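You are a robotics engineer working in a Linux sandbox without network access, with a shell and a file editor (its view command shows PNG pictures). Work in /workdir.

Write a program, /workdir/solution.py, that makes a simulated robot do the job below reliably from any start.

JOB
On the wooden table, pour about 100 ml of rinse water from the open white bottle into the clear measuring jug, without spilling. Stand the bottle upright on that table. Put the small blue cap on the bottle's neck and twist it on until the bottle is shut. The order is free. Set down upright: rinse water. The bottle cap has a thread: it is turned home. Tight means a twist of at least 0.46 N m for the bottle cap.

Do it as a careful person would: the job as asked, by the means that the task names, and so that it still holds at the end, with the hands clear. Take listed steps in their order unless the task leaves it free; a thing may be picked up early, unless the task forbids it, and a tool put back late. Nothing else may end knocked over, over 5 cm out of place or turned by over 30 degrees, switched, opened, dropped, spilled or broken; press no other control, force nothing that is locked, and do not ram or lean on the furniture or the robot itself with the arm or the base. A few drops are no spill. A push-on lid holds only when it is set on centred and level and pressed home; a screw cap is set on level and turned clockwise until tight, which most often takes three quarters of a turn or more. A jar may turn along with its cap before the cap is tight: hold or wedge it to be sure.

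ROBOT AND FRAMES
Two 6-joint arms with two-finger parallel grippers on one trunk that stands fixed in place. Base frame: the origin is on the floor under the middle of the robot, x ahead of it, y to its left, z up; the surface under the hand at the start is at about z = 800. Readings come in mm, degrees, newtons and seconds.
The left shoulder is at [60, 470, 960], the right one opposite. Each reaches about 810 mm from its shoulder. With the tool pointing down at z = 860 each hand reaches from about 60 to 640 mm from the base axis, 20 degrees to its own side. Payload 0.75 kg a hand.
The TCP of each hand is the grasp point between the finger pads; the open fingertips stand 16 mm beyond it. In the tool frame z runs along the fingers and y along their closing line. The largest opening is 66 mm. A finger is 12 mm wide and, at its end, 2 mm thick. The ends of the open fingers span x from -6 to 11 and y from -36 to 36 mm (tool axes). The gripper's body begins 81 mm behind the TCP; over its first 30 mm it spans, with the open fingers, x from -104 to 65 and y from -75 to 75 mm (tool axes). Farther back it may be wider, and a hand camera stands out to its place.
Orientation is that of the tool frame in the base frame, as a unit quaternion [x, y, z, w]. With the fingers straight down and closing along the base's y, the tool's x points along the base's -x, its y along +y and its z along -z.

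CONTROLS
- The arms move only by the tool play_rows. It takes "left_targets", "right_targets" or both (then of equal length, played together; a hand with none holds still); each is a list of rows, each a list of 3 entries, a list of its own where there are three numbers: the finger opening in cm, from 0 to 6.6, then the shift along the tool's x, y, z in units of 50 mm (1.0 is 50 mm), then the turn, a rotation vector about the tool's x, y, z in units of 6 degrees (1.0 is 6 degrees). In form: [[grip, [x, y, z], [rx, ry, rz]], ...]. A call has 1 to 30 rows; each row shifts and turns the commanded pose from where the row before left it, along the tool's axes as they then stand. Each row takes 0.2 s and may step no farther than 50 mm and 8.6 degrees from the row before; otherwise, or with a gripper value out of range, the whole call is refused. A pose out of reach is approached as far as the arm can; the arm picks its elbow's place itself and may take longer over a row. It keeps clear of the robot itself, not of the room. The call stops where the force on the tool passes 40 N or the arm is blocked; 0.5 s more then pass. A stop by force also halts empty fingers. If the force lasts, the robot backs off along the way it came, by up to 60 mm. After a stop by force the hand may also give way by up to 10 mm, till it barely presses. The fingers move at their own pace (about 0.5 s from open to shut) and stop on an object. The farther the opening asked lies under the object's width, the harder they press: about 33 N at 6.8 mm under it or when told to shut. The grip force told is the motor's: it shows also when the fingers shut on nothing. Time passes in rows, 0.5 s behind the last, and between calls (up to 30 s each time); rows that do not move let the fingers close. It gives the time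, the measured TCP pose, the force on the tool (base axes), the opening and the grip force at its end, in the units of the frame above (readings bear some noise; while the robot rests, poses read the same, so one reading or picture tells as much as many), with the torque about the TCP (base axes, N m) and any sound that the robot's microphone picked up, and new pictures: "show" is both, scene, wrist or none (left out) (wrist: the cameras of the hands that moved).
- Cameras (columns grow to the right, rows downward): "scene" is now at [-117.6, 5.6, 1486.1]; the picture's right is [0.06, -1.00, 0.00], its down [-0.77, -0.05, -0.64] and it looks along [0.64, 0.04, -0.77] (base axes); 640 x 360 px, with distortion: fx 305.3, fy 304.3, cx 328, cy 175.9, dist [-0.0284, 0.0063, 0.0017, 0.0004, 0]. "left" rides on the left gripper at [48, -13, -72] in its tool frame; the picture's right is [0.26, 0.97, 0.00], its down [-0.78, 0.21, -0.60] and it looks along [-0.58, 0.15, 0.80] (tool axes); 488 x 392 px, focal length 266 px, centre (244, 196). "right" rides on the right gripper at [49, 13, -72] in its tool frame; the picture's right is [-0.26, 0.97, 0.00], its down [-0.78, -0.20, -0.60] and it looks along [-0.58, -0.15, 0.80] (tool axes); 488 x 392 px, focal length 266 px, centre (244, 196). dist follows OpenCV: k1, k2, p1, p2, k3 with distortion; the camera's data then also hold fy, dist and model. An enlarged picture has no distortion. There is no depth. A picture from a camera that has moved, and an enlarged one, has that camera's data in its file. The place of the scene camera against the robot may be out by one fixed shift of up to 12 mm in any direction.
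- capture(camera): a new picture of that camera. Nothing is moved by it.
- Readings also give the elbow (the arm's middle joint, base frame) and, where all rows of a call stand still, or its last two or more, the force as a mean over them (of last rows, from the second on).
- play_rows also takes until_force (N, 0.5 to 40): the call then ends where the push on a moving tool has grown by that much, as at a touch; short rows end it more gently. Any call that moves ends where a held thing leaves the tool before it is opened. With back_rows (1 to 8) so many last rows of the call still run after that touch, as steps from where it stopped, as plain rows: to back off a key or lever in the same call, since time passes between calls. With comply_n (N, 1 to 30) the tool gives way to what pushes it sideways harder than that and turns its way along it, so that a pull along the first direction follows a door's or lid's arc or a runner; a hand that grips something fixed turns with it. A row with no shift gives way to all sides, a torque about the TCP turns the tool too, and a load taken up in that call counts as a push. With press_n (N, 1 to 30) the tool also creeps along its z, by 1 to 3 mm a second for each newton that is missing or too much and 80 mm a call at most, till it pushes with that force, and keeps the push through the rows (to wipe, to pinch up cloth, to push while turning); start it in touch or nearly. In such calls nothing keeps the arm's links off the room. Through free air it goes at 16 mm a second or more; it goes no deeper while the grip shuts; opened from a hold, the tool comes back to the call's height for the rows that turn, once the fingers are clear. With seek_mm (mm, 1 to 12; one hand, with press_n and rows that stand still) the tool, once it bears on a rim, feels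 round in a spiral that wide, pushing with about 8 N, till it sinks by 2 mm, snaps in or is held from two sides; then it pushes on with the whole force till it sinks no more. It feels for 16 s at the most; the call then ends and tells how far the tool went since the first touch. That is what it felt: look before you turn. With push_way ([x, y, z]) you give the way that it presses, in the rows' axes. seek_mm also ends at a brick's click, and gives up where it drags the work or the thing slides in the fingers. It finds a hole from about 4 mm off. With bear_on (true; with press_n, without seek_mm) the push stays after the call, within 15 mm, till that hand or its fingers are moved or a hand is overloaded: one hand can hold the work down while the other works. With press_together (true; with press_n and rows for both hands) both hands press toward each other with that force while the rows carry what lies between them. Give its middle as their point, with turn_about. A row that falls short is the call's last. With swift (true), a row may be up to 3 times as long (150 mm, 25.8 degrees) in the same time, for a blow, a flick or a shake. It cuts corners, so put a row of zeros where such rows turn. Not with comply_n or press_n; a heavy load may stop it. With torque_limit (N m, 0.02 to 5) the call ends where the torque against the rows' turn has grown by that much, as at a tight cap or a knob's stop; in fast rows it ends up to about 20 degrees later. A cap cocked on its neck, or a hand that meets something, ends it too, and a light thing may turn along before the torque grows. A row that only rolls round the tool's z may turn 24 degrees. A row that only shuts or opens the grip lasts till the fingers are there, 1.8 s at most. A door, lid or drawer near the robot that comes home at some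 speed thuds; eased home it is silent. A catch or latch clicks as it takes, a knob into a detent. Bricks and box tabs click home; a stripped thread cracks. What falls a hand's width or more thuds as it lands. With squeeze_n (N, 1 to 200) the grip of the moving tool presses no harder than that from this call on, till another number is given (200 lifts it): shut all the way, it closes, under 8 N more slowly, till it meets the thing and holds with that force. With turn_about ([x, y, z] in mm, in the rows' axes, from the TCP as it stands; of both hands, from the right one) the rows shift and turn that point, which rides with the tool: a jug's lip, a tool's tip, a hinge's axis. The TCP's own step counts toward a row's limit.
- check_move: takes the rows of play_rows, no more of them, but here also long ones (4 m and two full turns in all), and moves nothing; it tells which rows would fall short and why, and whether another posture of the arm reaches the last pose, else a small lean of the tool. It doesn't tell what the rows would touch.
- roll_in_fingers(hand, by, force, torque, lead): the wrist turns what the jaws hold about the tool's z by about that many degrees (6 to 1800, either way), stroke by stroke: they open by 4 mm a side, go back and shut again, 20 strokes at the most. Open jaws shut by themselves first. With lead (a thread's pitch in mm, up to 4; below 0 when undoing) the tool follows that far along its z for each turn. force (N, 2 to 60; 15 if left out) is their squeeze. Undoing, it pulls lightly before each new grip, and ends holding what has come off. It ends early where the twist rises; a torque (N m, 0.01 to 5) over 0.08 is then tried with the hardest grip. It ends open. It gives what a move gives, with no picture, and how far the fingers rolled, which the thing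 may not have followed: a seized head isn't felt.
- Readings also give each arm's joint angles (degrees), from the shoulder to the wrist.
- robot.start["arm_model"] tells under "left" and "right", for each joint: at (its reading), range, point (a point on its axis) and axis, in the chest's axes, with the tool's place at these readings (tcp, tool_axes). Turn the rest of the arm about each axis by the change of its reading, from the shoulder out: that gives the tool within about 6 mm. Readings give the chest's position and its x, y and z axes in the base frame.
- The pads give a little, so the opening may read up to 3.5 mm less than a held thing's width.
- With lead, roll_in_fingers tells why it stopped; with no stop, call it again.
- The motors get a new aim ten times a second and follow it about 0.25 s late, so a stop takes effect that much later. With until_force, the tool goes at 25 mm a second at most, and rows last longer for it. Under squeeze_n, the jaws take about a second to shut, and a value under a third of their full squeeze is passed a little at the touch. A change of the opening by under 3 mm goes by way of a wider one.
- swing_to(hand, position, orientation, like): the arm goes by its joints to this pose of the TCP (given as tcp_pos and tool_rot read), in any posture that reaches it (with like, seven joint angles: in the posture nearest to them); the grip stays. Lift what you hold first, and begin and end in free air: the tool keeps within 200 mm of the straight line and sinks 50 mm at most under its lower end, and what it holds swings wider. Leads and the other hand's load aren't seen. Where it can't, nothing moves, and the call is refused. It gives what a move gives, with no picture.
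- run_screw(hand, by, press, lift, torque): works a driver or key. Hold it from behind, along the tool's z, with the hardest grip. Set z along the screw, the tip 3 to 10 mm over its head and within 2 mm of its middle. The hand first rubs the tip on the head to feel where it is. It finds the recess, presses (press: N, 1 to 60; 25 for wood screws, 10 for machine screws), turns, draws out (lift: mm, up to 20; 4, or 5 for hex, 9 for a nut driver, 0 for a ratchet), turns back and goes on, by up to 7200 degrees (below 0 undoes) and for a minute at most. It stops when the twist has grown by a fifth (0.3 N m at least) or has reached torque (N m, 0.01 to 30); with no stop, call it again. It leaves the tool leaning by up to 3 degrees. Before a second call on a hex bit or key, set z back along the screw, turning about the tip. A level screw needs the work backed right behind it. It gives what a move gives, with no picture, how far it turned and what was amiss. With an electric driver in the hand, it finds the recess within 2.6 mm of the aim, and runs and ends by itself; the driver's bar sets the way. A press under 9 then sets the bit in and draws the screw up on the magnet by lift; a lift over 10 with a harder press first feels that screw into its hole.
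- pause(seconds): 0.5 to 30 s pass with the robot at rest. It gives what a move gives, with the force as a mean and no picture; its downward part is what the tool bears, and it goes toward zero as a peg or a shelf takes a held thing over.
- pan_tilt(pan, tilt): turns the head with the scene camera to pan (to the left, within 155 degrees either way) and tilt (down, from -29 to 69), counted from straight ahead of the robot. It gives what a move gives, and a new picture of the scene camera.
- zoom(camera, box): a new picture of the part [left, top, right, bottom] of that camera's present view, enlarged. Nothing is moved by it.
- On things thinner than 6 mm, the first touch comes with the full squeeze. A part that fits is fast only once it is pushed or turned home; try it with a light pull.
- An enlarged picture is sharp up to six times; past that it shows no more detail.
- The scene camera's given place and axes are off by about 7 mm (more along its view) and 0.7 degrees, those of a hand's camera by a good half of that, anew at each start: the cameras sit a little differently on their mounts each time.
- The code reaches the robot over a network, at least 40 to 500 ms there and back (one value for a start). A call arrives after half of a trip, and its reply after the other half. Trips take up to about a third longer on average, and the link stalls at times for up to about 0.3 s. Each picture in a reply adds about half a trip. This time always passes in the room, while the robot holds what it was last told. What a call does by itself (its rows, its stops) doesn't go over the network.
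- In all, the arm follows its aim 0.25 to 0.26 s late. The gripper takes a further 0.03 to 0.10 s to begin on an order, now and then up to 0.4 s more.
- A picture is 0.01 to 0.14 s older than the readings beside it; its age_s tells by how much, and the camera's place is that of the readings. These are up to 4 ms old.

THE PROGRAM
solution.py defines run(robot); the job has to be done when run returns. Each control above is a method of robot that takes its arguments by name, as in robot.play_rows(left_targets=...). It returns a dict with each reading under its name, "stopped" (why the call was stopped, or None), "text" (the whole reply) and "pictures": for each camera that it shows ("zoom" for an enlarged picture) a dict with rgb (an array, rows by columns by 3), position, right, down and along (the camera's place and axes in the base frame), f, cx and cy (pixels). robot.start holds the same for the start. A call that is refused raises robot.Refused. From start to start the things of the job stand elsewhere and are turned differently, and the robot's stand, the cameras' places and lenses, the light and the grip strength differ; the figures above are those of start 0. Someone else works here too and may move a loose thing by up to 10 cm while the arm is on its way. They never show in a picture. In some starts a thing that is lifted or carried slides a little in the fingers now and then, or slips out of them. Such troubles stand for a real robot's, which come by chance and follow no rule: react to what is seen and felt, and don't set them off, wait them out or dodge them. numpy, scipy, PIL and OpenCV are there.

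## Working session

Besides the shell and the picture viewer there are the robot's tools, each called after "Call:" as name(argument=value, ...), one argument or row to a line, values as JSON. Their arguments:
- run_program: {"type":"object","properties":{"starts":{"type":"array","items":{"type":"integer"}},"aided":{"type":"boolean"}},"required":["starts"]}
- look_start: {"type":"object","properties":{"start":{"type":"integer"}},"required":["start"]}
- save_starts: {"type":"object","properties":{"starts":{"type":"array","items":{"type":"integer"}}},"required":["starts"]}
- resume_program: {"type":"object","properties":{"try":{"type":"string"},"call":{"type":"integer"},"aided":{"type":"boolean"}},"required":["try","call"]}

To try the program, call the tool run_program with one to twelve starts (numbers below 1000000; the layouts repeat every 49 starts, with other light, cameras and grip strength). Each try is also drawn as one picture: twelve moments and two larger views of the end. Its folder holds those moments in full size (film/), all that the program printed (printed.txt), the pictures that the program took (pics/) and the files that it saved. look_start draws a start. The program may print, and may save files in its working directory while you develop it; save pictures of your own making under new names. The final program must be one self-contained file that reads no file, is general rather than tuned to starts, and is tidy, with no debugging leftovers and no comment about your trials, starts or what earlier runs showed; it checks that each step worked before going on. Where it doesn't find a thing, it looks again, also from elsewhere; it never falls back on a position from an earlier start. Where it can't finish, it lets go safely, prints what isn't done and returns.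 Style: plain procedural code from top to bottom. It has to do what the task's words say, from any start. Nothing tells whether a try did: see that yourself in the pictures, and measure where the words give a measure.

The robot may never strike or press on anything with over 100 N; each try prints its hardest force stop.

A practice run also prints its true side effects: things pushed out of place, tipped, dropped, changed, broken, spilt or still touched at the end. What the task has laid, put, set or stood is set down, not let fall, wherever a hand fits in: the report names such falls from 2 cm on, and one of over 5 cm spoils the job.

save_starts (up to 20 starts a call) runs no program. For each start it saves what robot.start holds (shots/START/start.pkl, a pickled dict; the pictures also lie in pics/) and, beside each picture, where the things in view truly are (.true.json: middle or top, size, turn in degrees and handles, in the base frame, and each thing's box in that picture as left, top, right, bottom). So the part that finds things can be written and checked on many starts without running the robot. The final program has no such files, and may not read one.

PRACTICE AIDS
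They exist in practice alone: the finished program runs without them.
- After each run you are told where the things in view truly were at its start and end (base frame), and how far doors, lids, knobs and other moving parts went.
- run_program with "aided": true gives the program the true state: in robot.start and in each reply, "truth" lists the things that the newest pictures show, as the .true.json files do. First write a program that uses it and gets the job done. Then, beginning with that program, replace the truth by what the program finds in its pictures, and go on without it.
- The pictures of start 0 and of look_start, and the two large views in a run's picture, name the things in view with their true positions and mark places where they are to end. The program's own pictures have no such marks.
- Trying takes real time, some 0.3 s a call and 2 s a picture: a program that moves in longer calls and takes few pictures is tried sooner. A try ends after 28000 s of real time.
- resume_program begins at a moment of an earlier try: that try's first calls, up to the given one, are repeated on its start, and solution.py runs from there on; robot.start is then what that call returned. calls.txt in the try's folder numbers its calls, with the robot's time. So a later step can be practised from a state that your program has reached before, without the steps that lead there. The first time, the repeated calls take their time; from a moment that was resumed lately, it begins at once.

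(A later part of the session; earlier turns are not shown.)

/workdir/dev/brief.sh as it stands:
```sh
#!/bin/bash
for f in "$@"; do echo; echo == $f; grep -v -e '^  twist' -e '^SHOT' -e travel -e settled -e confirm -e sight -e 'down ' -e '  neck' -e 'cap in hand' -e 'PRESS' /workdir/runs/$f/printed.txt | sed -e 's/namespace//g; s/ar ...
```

View /workdir/dev/m.png

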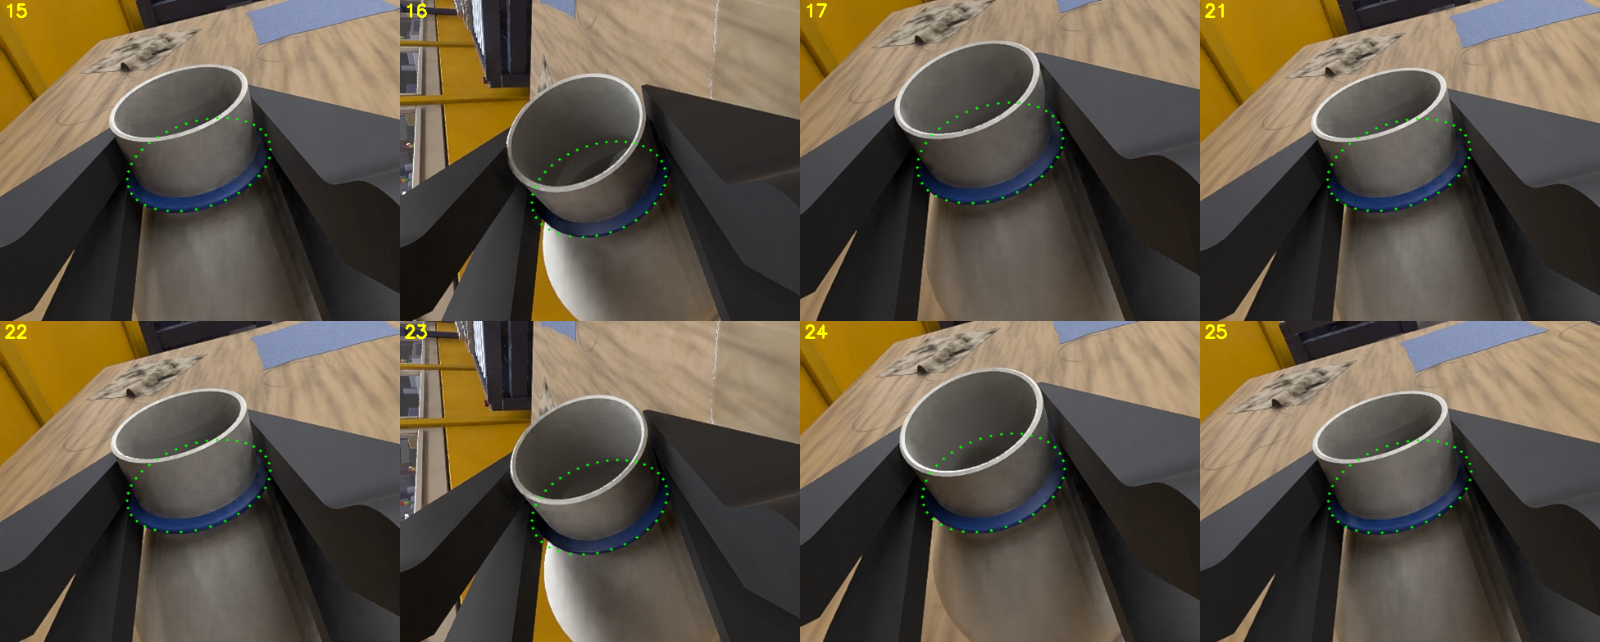

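```bash
cd /workdir; for s in 2 3 18 24 34; do dev/brief.sh 030_start$s | grep -e '^==' -e '^gripped' -e tilted -e '^stand' -e 'stopped in' -e '^watchers' -e ' lift' | cut -c1-150 | sed -e 's/ (the readings.*measured one//; s/watchers \[[^]]*\]/W/' | tr '\n' ' ' | sed -e 's/gripped/\ngripped/g; s/lift \[[^]]*\]/L/g' | cut -c1-420 | head -22; echo; done
```

```text
== 030_start2 
gripped right 30.2 33.1 203.5 [1.1|30.2]  L  L [1.1|27.6] [1.1|0.0] 
gripped right 30.5 33.1 246.7 [-0.7|30.5] stopped in row 8 (right hand): the held thing left the tool; the commanded pose is now the measured one  L [-0.7|0.1] 
gripped right 30.2 33.5 286.5 [-0.0|30.2]  L  L [0.5|30.2] [0.7|30.2] W [0.9|30.2] [8.1|29.2] 
gripped right 31.4 33.2 353.4 [-0.8|31.4]  L  L [-0.5|31.4] [-0.6|31.4] W [-0.8|31.4] [1.0|31.1]  tilted 79.5 78.97 [ -3.7 24.3 233.4] 379.8 L=10.3 L=-20.6 L=6.6 L=8.8 L=-20.6 L=-20.6 [9.1|29.9] 
gripped right 30.2 33.3 458.8 [0.4|30.2]  L  L [0.4|27.3] [0.4|27.3] W [0.4|27.3] stopped in row 6 (right hand): the held thing left the tool; the commanded pose is now the measured one [0.4|0.0] 
gripped right 30.3 32.8 532.9 [0.9|30.3]  L  L [1.2|30.3] [1.3|30.3] W [1.5|30.3] [6.5|29.6] 
gripped right 30.9 32.6 614.5 [-0.1|30.9]  L  L [0.3|30.9] [0.4|30.9] W [0.4|30.9] [1.1|30.3]  tilted 83.67 83.01 [ -1.4 21.8 235.2] 636.4 L=39.0 L=39.0 [1.0|30.3]  tilted 86.01 85.33 [ -1.1 26. 231.9] 651.4 L=76.4 L=76.4 [0.9|30.3]  tilted 86.82 86.25 [ 0.3 26.1 230.3] 666.7 L=97.0 L=96.3 stand 0.97 (1.0, 19.80, 0, ([380., 80., 800.])) [1.0|30.3] [1.0|30.3] 
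gripped right 53.4 28.8 742.1 
gripped right 53.3 30.9 795.1 
gripped right 49.9 32.5 856.4 
gripped right 41.0 31.2 917.8 
gripped right 38.4 29.7 968.2 
gripped right 45.1 33.0 1018.8 
gripped right 41.4 26.9 1070.5 
gripped right 38.3 30.9 1122.9 
gripped right 44.1 27.5 1171.6 
gripped right 51.3 30.9 1220.4 

== 030_start3 
gripped right 29.8 32.9 200.7 [-0.9|29.8]  L  L [-0.2|29.8] [-0.1|29.8] W [0.2|29.8] [1.4|29.8]  tilted 79.5 79.36 [ -7.9 25.4 231.7] 222.4 L=16.2 L=15.4 [1.2|29.8]  tilted 83.18 83.08 [ -7.6 23.7 232.9] 235.9 L=86.7 L=86.7 [1.0|29.8]  tilted 82.11 81.75 [ -7.2 23.6 232.2] 249.4 L=86.7 L=87.5 [1.0|29.8]  tilted 83.17 83.07 [ -7.6 22.2 231.9] 263.2 L=90.4 L=91.1 [1.0|29.8]  tilted 83.83 83.26 [ -6.5 24.6 232.3] 276.9 
gripped right 52.5 32.7 362.0 stopped in row 1 (left hand): the force on the tool passed its limit at 40 N (the readings are from after the stop); the commanded pose is now the mea 

== 030_start18 
gripped right 30.2 28.8 246.8 [0.3|30.2]  L stopped in row 7 (right hand): the force on the tool passed its limit at 40 N (the readings are from after the stop); the commanded pose is now the me  L stopped in row 4 (right hand): the force on the tool passed its limit at 40 N (the readings are from after the stop); the commanded pose is now the me  L [1.7|30.2] stopped in row 4 (right hand): the force on the tool pass
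gripped right 30.0 28.4 325.4 [-1.0|30.0]  L  L [-1.0|0.0] 
gripped right 29.8 29.5 372.3 [0.4|29.8]  L stopped in row 6 (right hand): the held thing left the tool; the commanded pose is now the measured one  L [0.4|0.1] 
gripped right 30.3 28.7 419.4 [-0.6|30.3]  L  L [-0.1|30.3] [0.0|30.3] W [0.1|30.3] 
gripped right 30.1 28.8 488.4 [0.0|30.1]  L  L [0.5|30.1] [0.5|30.1] W [0.5|30.1] 
gripped right 30.7 29.1 557.6 [-1.0|30.7]  L  L [-0.5|30.8] [-0.5|30.8] W [-0.5|30.7] 
gripped right 30.2 28.7 626.4 [-1.8|30.2]  L  L [-0.9|30.2] [-0.8|30.2] W [-0.7|30.2] 
gripped right 30.2 29.4 695.6 [0.4|30.2]  L  L [0.9|30.2] [1.0|30.2] W [1.1|30.2] 
gripped right 30.0 29.1 763.1 [0.3|30.0]  L  L [0.3|0.0] 
gripped right 30.2 28.9 810.6 [0.4|30.2]  L  L [0.7|30.2] [0.7|30.2] W [0.7|30.2] 
gripped right 30.6 29.7 879.9 [-1.1|30.6]  L  L [-0.4|30.6] [-0.2|30.6] W [-0.3|30.6] 
gripped right 29.8 29.2 956.3 [0.2|29.8]  L  L [0.8|29.8] [0.9|29.8] W [1.0|29.8] 

== 030_start24 
gripped left 30.2 30.3 244.6 [0.0|30.2]  L  L  L [0.0|30.1] [0.0|30.1] [0.0|30.1] 
gripped right 30.4 29.8 305.3 [-0.6|30.4]  L stopped in row 7 (right hand): the force on the tool passed its limit at 40 N (the readings are from after the stop); the commanded pose is now the me  L stopped in row 4 (right hand): the force on the tool passed its limit at 40 N (the readings are from after the stop); the commanded pose is now the me  L [0.5|30.6] stopped in row 4 (right hand): the force on the tool pas
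gripped right 30.5 29.8 381.8 [0.1|30.5]  L  L [0.3|30.5] [0.4|30.5] W [0.2|30.5] 
gripped right 30.6 29.5 449.6 [0.3|30.6]  L  L [0.9|30.6] [1.1|30.6] W [1.3|30.6] [2.5|30.6]  tilted 79.5 79.24 [ -2.5 23.5 232.2] 471.2 L=8.8 L=11.0 [2.8|30.6]  tilted 83.36 83.21 [ -3.2 25.5 232.2] 487.1 L=88.2 L=88.9 [3.1|30.3]  tilted 81.9 81.75 [ -3.2 24.3 230.8] 502.1 L=88.9 L=88.9 [3.2|30.3]  tilted 82.81 82.38 [ -3.5 24.4 226.7] 517.3 L=88.9 L=88.2 [3.4|30.3]  tilted 83.76 83.23 [ -3. 25.3 230.3] 532.6 L=101.
gripped right 48.2 28.9 606.9 
gripped right 52.3 29.3 649.9 
gripped right 51.4 29.6 700.5 
gripped right 46.5 29.8 743.1 
gripped right 52.3 28.8 777.0 
gripped right 46.4 28.8 825.1 
gripped right 50.1 27.9 859.2 
gripped right 50.7 27.3 901.4 
gripped right 50.2 28.4 949.6 
gripped right 46.5 27.9 997.6 

== 030_start34 
gripped left 30.1 29.6 202.1 [1.4|30.1]  L  L [1.6|30.1] [1.5|30.1] W [1.4|30.1] [2.2|30.1]  tilted 79.5 78.89 [ -1. 24.1 231.5] 223.5 L=30.9 L=33.1 [2.7|30.1]  tilted 82.69 82.12 [ -1.1 25.5 233.3] 237.4 L=77.9 L=77.9 [2.8|30.0]  tilted 83.12 82.19 [ -2.9 25.9 243.4] 251.9 L=89.7 L=89.7 [2.9|30.0]  tilted 83.62 83.01 [ -0.1 25.4 228.7] 266.1 L=102.9 L=103.6 stand 0.72 (0.72, 5.90, 0, ([380., 160., 800.])) [7.8|29.0]
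gripped left 30.4 29.8 348.1 [-0.2|30.4]  L  L [-0.1|30.4] [-0.2|30.4] 
gripped right 52.7 30.1 410.8 
gripped right 54.3 30.0 467.3 
gripped right 53.1 29.6 517.2 
gripped right 52.9 29.8 564.3 
gripped right 51.1 29.1 610.6 
gripped right 52.6 30.1 678.9 
gripped right 49.6 30.3 742.8 
gripped right 53.6 30.4 809.4 
gripped right 53.4 30.0 866.4 
```

```bash
cd /workdir; ls runs/ | tail -30 | tr '\n' ' '; ls runs/030_start2 runs/030_start2/film; grep -n -e tilted -e 'in hand' -e 'pour plan' runs/030_start2/printed.txt | cut -c1-200 | sed -n 12,36p
```

```text
026_start0 027_start0 028_start0 028_start2 029_start12 029_start19 029_start24 029_start34 029_start36 029_start44 029_start46 029_start5 030_start1 030_start18 030_start2 030_start24 030_start3 030_start34 031_start18 032_start3 033_start3 034_start3 035_start3 036_start3 037_start0 037_start1 037_start18 037_start2 037_start24 037_start34 runs/030_start2:
calibrated.pkl
calls.txt
film
film.png
log.pkl
pics
poured.pkl
printed.txt
solution.py

runs/030_start2/film:
00_0s.png
01_47s.png
02_93s.png
03_152s.png
04_222s.png
05_309s.png
06_383s.png
07_536s.png
08_742s.png
09_968s.png
10_1075s.png
11_1232s.png
106:  in hand right 1.0 [ 0.2  0.  -0.2  0.  -0.1] slide 0.9 opening 30.2 296.6
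110:  in hand right 0.93 [ 0.   1.9 -7.2  0.  -0.1] slide 8.1 opening 29.2 303.7
119:pour plan 0.7991006694428857 right (0.9, 12.61227863696849, 15) (0.8, 11.937780719132789, 15, array([392.20410123,  14.73964828, 800.        ]), -1) 333.1
131:  in hand right 0.7 [-0.2  0.2  0.8 -0.   0.1] slide -0.8 opening 31.4 353.4
134:  in hand right 0.7 [-0.1  0.  -0.2 -0.   0. ] slide -0.5 opening 31.4 360.8
135:  in hand right 0.7 [-0.1  0.   0.1 -0.   0. ] slide -0.6 opening 31.4 362.3
138:  in hand right 0.7 [-0.  -0.   0.1 -0.   0. ] slide -0.8 opening 31.4 368.7
142:  in hand right 0.67 [-0.2  1.5 -1.8  0.   0. ] slide 1.0 opening 31.1 375.9
145:  tilted 79.5 78.97 [ -3.7  24.3 233.4] 379.8
153:  in hand right 0.57 [-0.2  0.5 -8.1  0.   0. ] slide 9.1 opening 29.9 399.9
162:pour plan 0.9953283937849272 right (1.0, 4.740744448176478, 0) (1.0, 1.9377807191327818, 0, array([419.88972695,  18.10850179, 800.        ]), -1) 432.9
175:  in hand right 1.0 [ 0.   0.1 -0.4  0.1 -0. ] slide 0.4 opening 30.2 458.8
178:  in hand right 0.0 [0. 0. 0. 0. 0.] slide 0.4 opening 27.3 463.0
179:  in hand right 0.0 [0. 0. 0. 0. 0.] slide 0.4 opening 27.3 464.5
182:  in hand right 0.0 [0. 0. 0. 0. 0.] slide 0.4 opening 27.3 469.1
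207:  in hand right 0.0 [0. 0. 0. 0. 0.] slide 0.4 opening 0.0 474.8
213:pour plan 0.9751190818271861 right (1.0, 26.866331622821107, 0) (1.0, 11.937780719132782, 0, array([392.20410123,  14.73964828, 800.        ]), -1) 496.9
226:  in hand right 1.0 [-0.1  0.  -0.9  0.   0.1] slide 0.9 opening 30.3 532.9
229:  in hand right 1.0 [ 0.   0.1 -0.3  0.  -0. ] slide 1.2 opening 30.3 537.7
230:  in hand right 1.0 [ 0.2  0.  -0.2  0.  -0.1] slide 1.3 opening 30.3 540.1
233:  in hand right 1.0 [ 0.1  0.  -0.1  0.  -0. ] slide 1.5 opening 30.3 546.5
236:  in hand right 0.93 [ 0.5  1.  -5.   0.1 -0.3] slide 6.5 opening 29.6 554.7
245:pour plan 0.9951211458128297 right (1.0, 4.865093231434969, 0) (1.0, 1.9377807191327818, 0, array([419.88972695,  18.10850179, 800.        ]), -1) 587.7
258:  in hand right 1.0 [-0.   0.1  0.1  0.  -0. ] slide -0.1 opening 30.9 614.5
261:  in hand right 0.97 [ 0.1  0.2 -0.3  0.  -0. ] slide 0.3 opening 30.9 618.7
```

View /workdir/runs/030_start2/film.png

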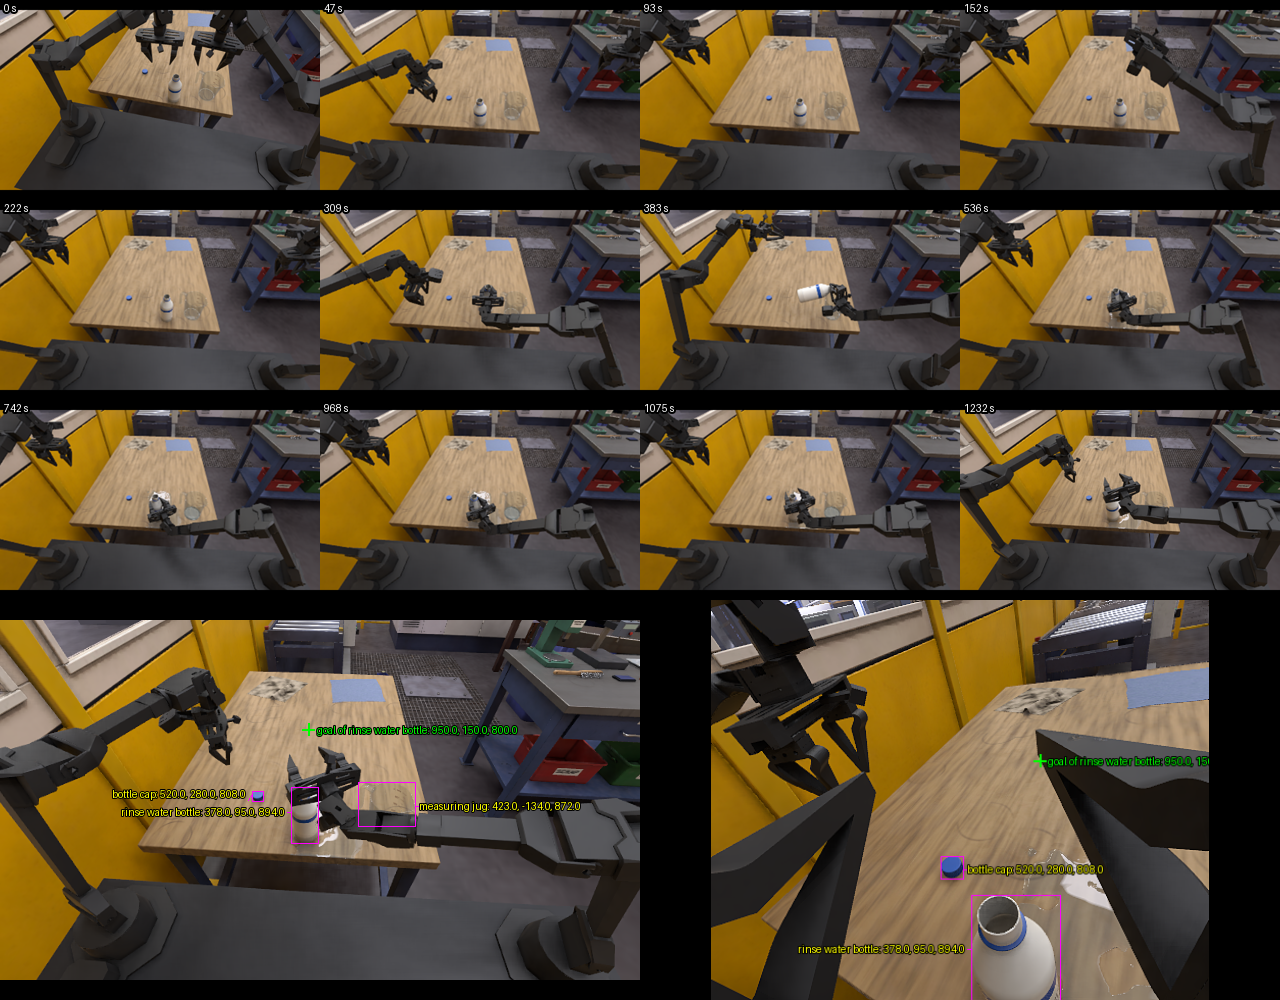

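```bash
cd /workdir; grep PRESS runs/037_*/printed.txt | cut -c1-220; for d in runs/029_* runs/028_* runs/030_*; do echo $d $(grep -c 'hardest press' $d/printed.txt) $(grep calibrated $d/printed.txt | head -1 | cut -c1-150); done; grep -n travel runs/037_start24/printed.txt | head -12; ls runs/037_start24/film; sed -n 18,27p runs/037_start24/calls.txt | cut -c1-200
```

```text
runs/037_start1/printed.txt:PRESS ['hardest press of base, trunk or arm so far: 33 N'] 62.3 25 [68.0, 27.1, 0.0, 37.9, -79.1, 83.4, -117.6] [-1.2, -12.7, 0.0, 80.6, 1.1, 99.8, -0.7]
runs/037_start24/printed.txt:PRESS ['hardest press of base, trunk or arm so far: 31 N'] 58.4 21 [65.7, -26.7, 0.0, 116.7, -90.7, 39.3, -112.5] [-1.7, -12.5, 0.0, 80.2, 1.4, 100.0, -1.2]
runs/037_start24/printed.txt:PRESS ['hardest press of base, trunk or arm so far: 35 N'] 59.5 22 [65.7, -26.8, 0.0, 117.2, -92.5, 38.0, -114.4] [-1.7, -12.5, 0.0, 80.2, 1.4, 100.0, -1.2]
runs/037_start24/printed.txt:PRESS ['hardest press of base, trunk or arm so far: 40 N'] 69.3 25 [67.1, 30.1, 0.0, 37.0, -82.2, 85.4, -115.9] [-1.7, -12.6, 0.0, 80.2, 1.4, 100.0, -1.2]
runs/029_start12 0 calibrated 0.26 [ 0.83 0.12 0.19 -2.83 3.61 12.64] [ 0.66 0.18 -0.54 0.02 -0.86 -0.13] [-0.51 -0.15 0.22 -0.73 1.81 -2.81]
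runs/029_start19 0 calibrated 0.2 [-0.44 -0.16 0.59 -9.01 1.72 2.42] [-0.34 -0.38 0.43 1.62 -0.65 -2.47] [-0.19 0.18 -0.41 0.1 1.07 -1.12]
runs/029_start24 0 calibrated 0.25 [-0.2 0.08 0.57 -6.88 -1.9 15.51] [-2.79 -0.83 0.47 7.89 -1.26 0.67] [ 0.08 0.01 0. -0.84 -0.82 2.56]
runs/029_start34 0 calibrated 0.24 [ 0.19 -0.24 1.1 -17.86 3.48 8.8 ] [-0.59 -0.06 -0.05 2.78 -0.27 -0.16] [-0.94 -0.09 0.07 1.94 1.31 -2.95]
runs/029_start36 0 calibrated 0.28 [ 0.11 0.04 -0.26 -1.94 -0.69 10.37] [ 0.12 -0.27 0.27 -1.6 0.85 -0.57] [ 0.93 -0.04 -0.01 -1.25 -1. 1.44]
runs/029_start44 0 calibrated 0.22 [ 0.63 1.13 0.73 -5.01 0. -0.78] [ 0.57 0.22 -0.38 -1.5 -0.56 0.89] [-0.43 0.27 -0.69 1.08 0.64 3.48]
runs/029_start46 0 calibrated 0.3 [-0.31 0.07 0.77 -9.64 -0.05 15.59] [ 0.79 0.27 -0.58 -1.1 -1.5 -0.36] [ 0.93 0.3 -0.35 -3.8 0.53 -0.36]
runs/029_start5 0 calibrated 0.2 [ 0.15 0.51 0. -12.47 -0.55 8.7 ] [-0.32 -0.18 0.18 -0.38 0.87 3.34] [ 0.1 -0.1 -0.04 0.89 -0.73 -4.3 ]
runs/028_start0 0 calibrated 0.26 [-0.54 -0.53 -0.39 -8.75 -8.43 20.73] [-0.43 0.05 -0.35 0.22 1.28 -1.57] [ 2.81 0.33 -0.26 -7.16 -1.83 4.18]
runs/028_start2 0 calibrated 0.21 [ 0.66 -0.01 -0.62 6.9 -1.27 3.97] [-0.12 0.04 -0.13 -0.09 -2.4 0.06] [ 1.2 0.46 -0.51 -2.7 -3.04 6.33]
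runs/030_start1 3 calibrated 0.18 [ 0.32 -0.54 -0.5 -2.96 -10.56 8.18] [-1.47 0.21 -0.62 3.18 0.96 1.97] [ 0.18 0.07 0.03 0.09 -1.86 -2.52]
runs/030_start18 0 calibrated 0.17 [-0.53 -0.02 -0.62 -5.72 3.63 0.01] [-1.09 0.09 -0.41 2.52 1.24 -1.73] [ 0.77 0.07 -0.07 -1.99 -0.39 -0.04]
runs/030_start2 0 calibrated 0.19 [ 0.63 -0.12 -0.67 14.63 -1.39 -1.73] [-0.19 0.36 -0.37 -0.15 -2.38 0.22] [ 1.19 0.48 -0.63 -2.62 -3. 6.27]
runs/030_start24 4 calibrated 0.26 [-0.22 0.15 0.55 -2.27 -2.62 13.37] [-2.76 -0.62 0.15 7.88 -1.21 0.73] [-0.1 0.07 -0.06 -0.84 -0.8 2.39]
runs/030_start3 0 calibrated 0.22 [ 0.03 -0.91 -0.32 2.58 -0.51 12.01] [ 0.74 0.13 -0.28 -2.91 1.69 -1.5 ] [ 2.65 0.27 -0.24 -7.33 0.46 -2.59]
runs/030_start34 0 calibrated 0.19 [ 0.22 -0.32 1.04 -13.54 2.92 5.14] [-0.67 0.09 -0.2 2.71 -0.32 0.02] [-0.98 -0.03 -0.09 1.97 1.31 -2.91]
1:  travel left [  0. -12.  80.   0. 100.   0.] [10]
2:  travel right [  0. -12.  80.   0. 100.   0.] [10]
3:  travel left [ 17.  18.  45.   0. 100. -85.] [10]
4:  travel left [16. 28. 42. 65. 78. 85.] [10]
5:  travel left [ 15. -19. 116.  89.  42.  55.] [10]
6:  travel left [ 40. -15. 105.   0.  85.  -5.] [10]
7:  travel left [  65.  -28.  118.  -85.   36. -115.] [10]
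10:  travel left [  66.   28.   38.  -76.   84. -115.] [10]
12:  travel left [62. 16. 46.  4. 96. 75.] [10]
13:  travel left [  0. -12.  80.   0. 100.   0.] [10]
14:  travel right [ 17.  18.  45.   0. 100. -85.] [10]
15:  travel right [16. 28. 42. 65. 78. 85.] [10]
00_0s.png
01_48s.png
02_114s.png
03_159s.png
04_237s.png
05_335s.png
06_476s.png
07_660s.png
08_914s.png
09_1073s.png
10_1259s.png
11_1402s.png
18 47.5 s play_rows
19 48.6 s play_rows
20 48.8 s capture
21 58.4 s play_rows
22 59.5 s play_rows
23 60.6 s play_rows
24 61.0 s capture
25 69.3 s play_rows
26 70.5 s play_rows
27 70.7 s capture
```

```bash
cd /workdir; cat > solution.py <<'E'
def run(robot):
    for pan,tilt in ((85,45),(60,40)):
        r=robot.pan_tilt(pan=pan,tilt=tilt)
    r=robot.pan_tilt(pan=76,tilt=45)
    print(r['text'])
    robot.zoom(camera='scene',box=[200,90,440,225])
E
```

```text
(no output)
```

Call:
resume_program(
  try="037_start24",
  call=26,
)

```text
start 24: the program ran to its end; ended at 76 s after 4 calls; force stops 0; side effects: none; picture: runs/038_start24/film.png
truly, at the start (base frame, mm): rinse water bottle middle [672.0, 144.0, 894.0], turned -173.0 degrees; measuring jug middle [545.0, -217.0, 872.0], turned -120.0 degrees; ring stand top [900.0, 50.0, 800.0], turned -90.0 degrees; bottle cap middle [470.0, 180.0, 808.0], turned -90.0 degrees
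truly, at the end (base frame, mm): rinse water bottle middle [672.0, 144.0, 894.0], turned -173.0 degrees; measuring jug middle [545.0, -217.0, 872.0], turned -120.0 degrees; ring stand top [900.0, 50.0, 800.0], turned -90.0 degrees
clock: 75.1
left_tcp_pos: [437.9, 83.7, 1288.7]
left_tool_rot: [0.736, 0.091, 0.663, -0.106]
left_contact_force: [-0.7, 5.5, -0.5]
left_ft_torque: [0.09, -0.07, -0.07]
left_opening: 66.0
left_grasp_force: 0.1
left_joint angles: [67.0, 30.8, 0.0, 35.3, -82.1, 86.0, -116.5]
left_elbow: [142.6, 279.7, 1186.1]
right_tcp_pos: [373.2, -474.7, 1184.6]
right_tool_rot: [0.002, 0.994, 0.009, 0.108]
right_contact_force: [1.0, 0.0, -0.4]
right_ft_torque: [-0.03, 0.02, 0.0]
right_opening: 66.0
right_grasp_force: 0.1
right_joint angles: [-1.8, -12.6, 0.0, 80.2, 1.5, 100.0, -1.2]
right_elbow: [52.6, -467.9, 1265.9]
chest position: [0.1, -0.1, 960.0]
chest axes: [[1.0, 0.0, 0.0], [0.0, 1.0, 0.0], [0.0, 0.0, 1.0]]
head pan, tilt: [76.0, 45.0]
hardest press of base, trunk or arm so far: 40 N
```

```bash
cd /workdir; ls runs/038_start24/pics; python3 - <<'E'
import cv2,glob,numpy as np
fs=sorted(glob.glob('runs/038_start24/pics/*.png'))[-4:]
ims=[cv2.resize(cv2.imread(f),(800,450)) for f in fs]
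cv2.imwrite('dev/m.png',np.vstack([np.hstack(ims[:2]),np.hstack(ims[2:])]))
E
```

```text
035_scene.json
035_scene.png
036_scene.json
036_scene.png
037_scene.json
037_scene.png
038_zoom.json
038_zoom.png
```

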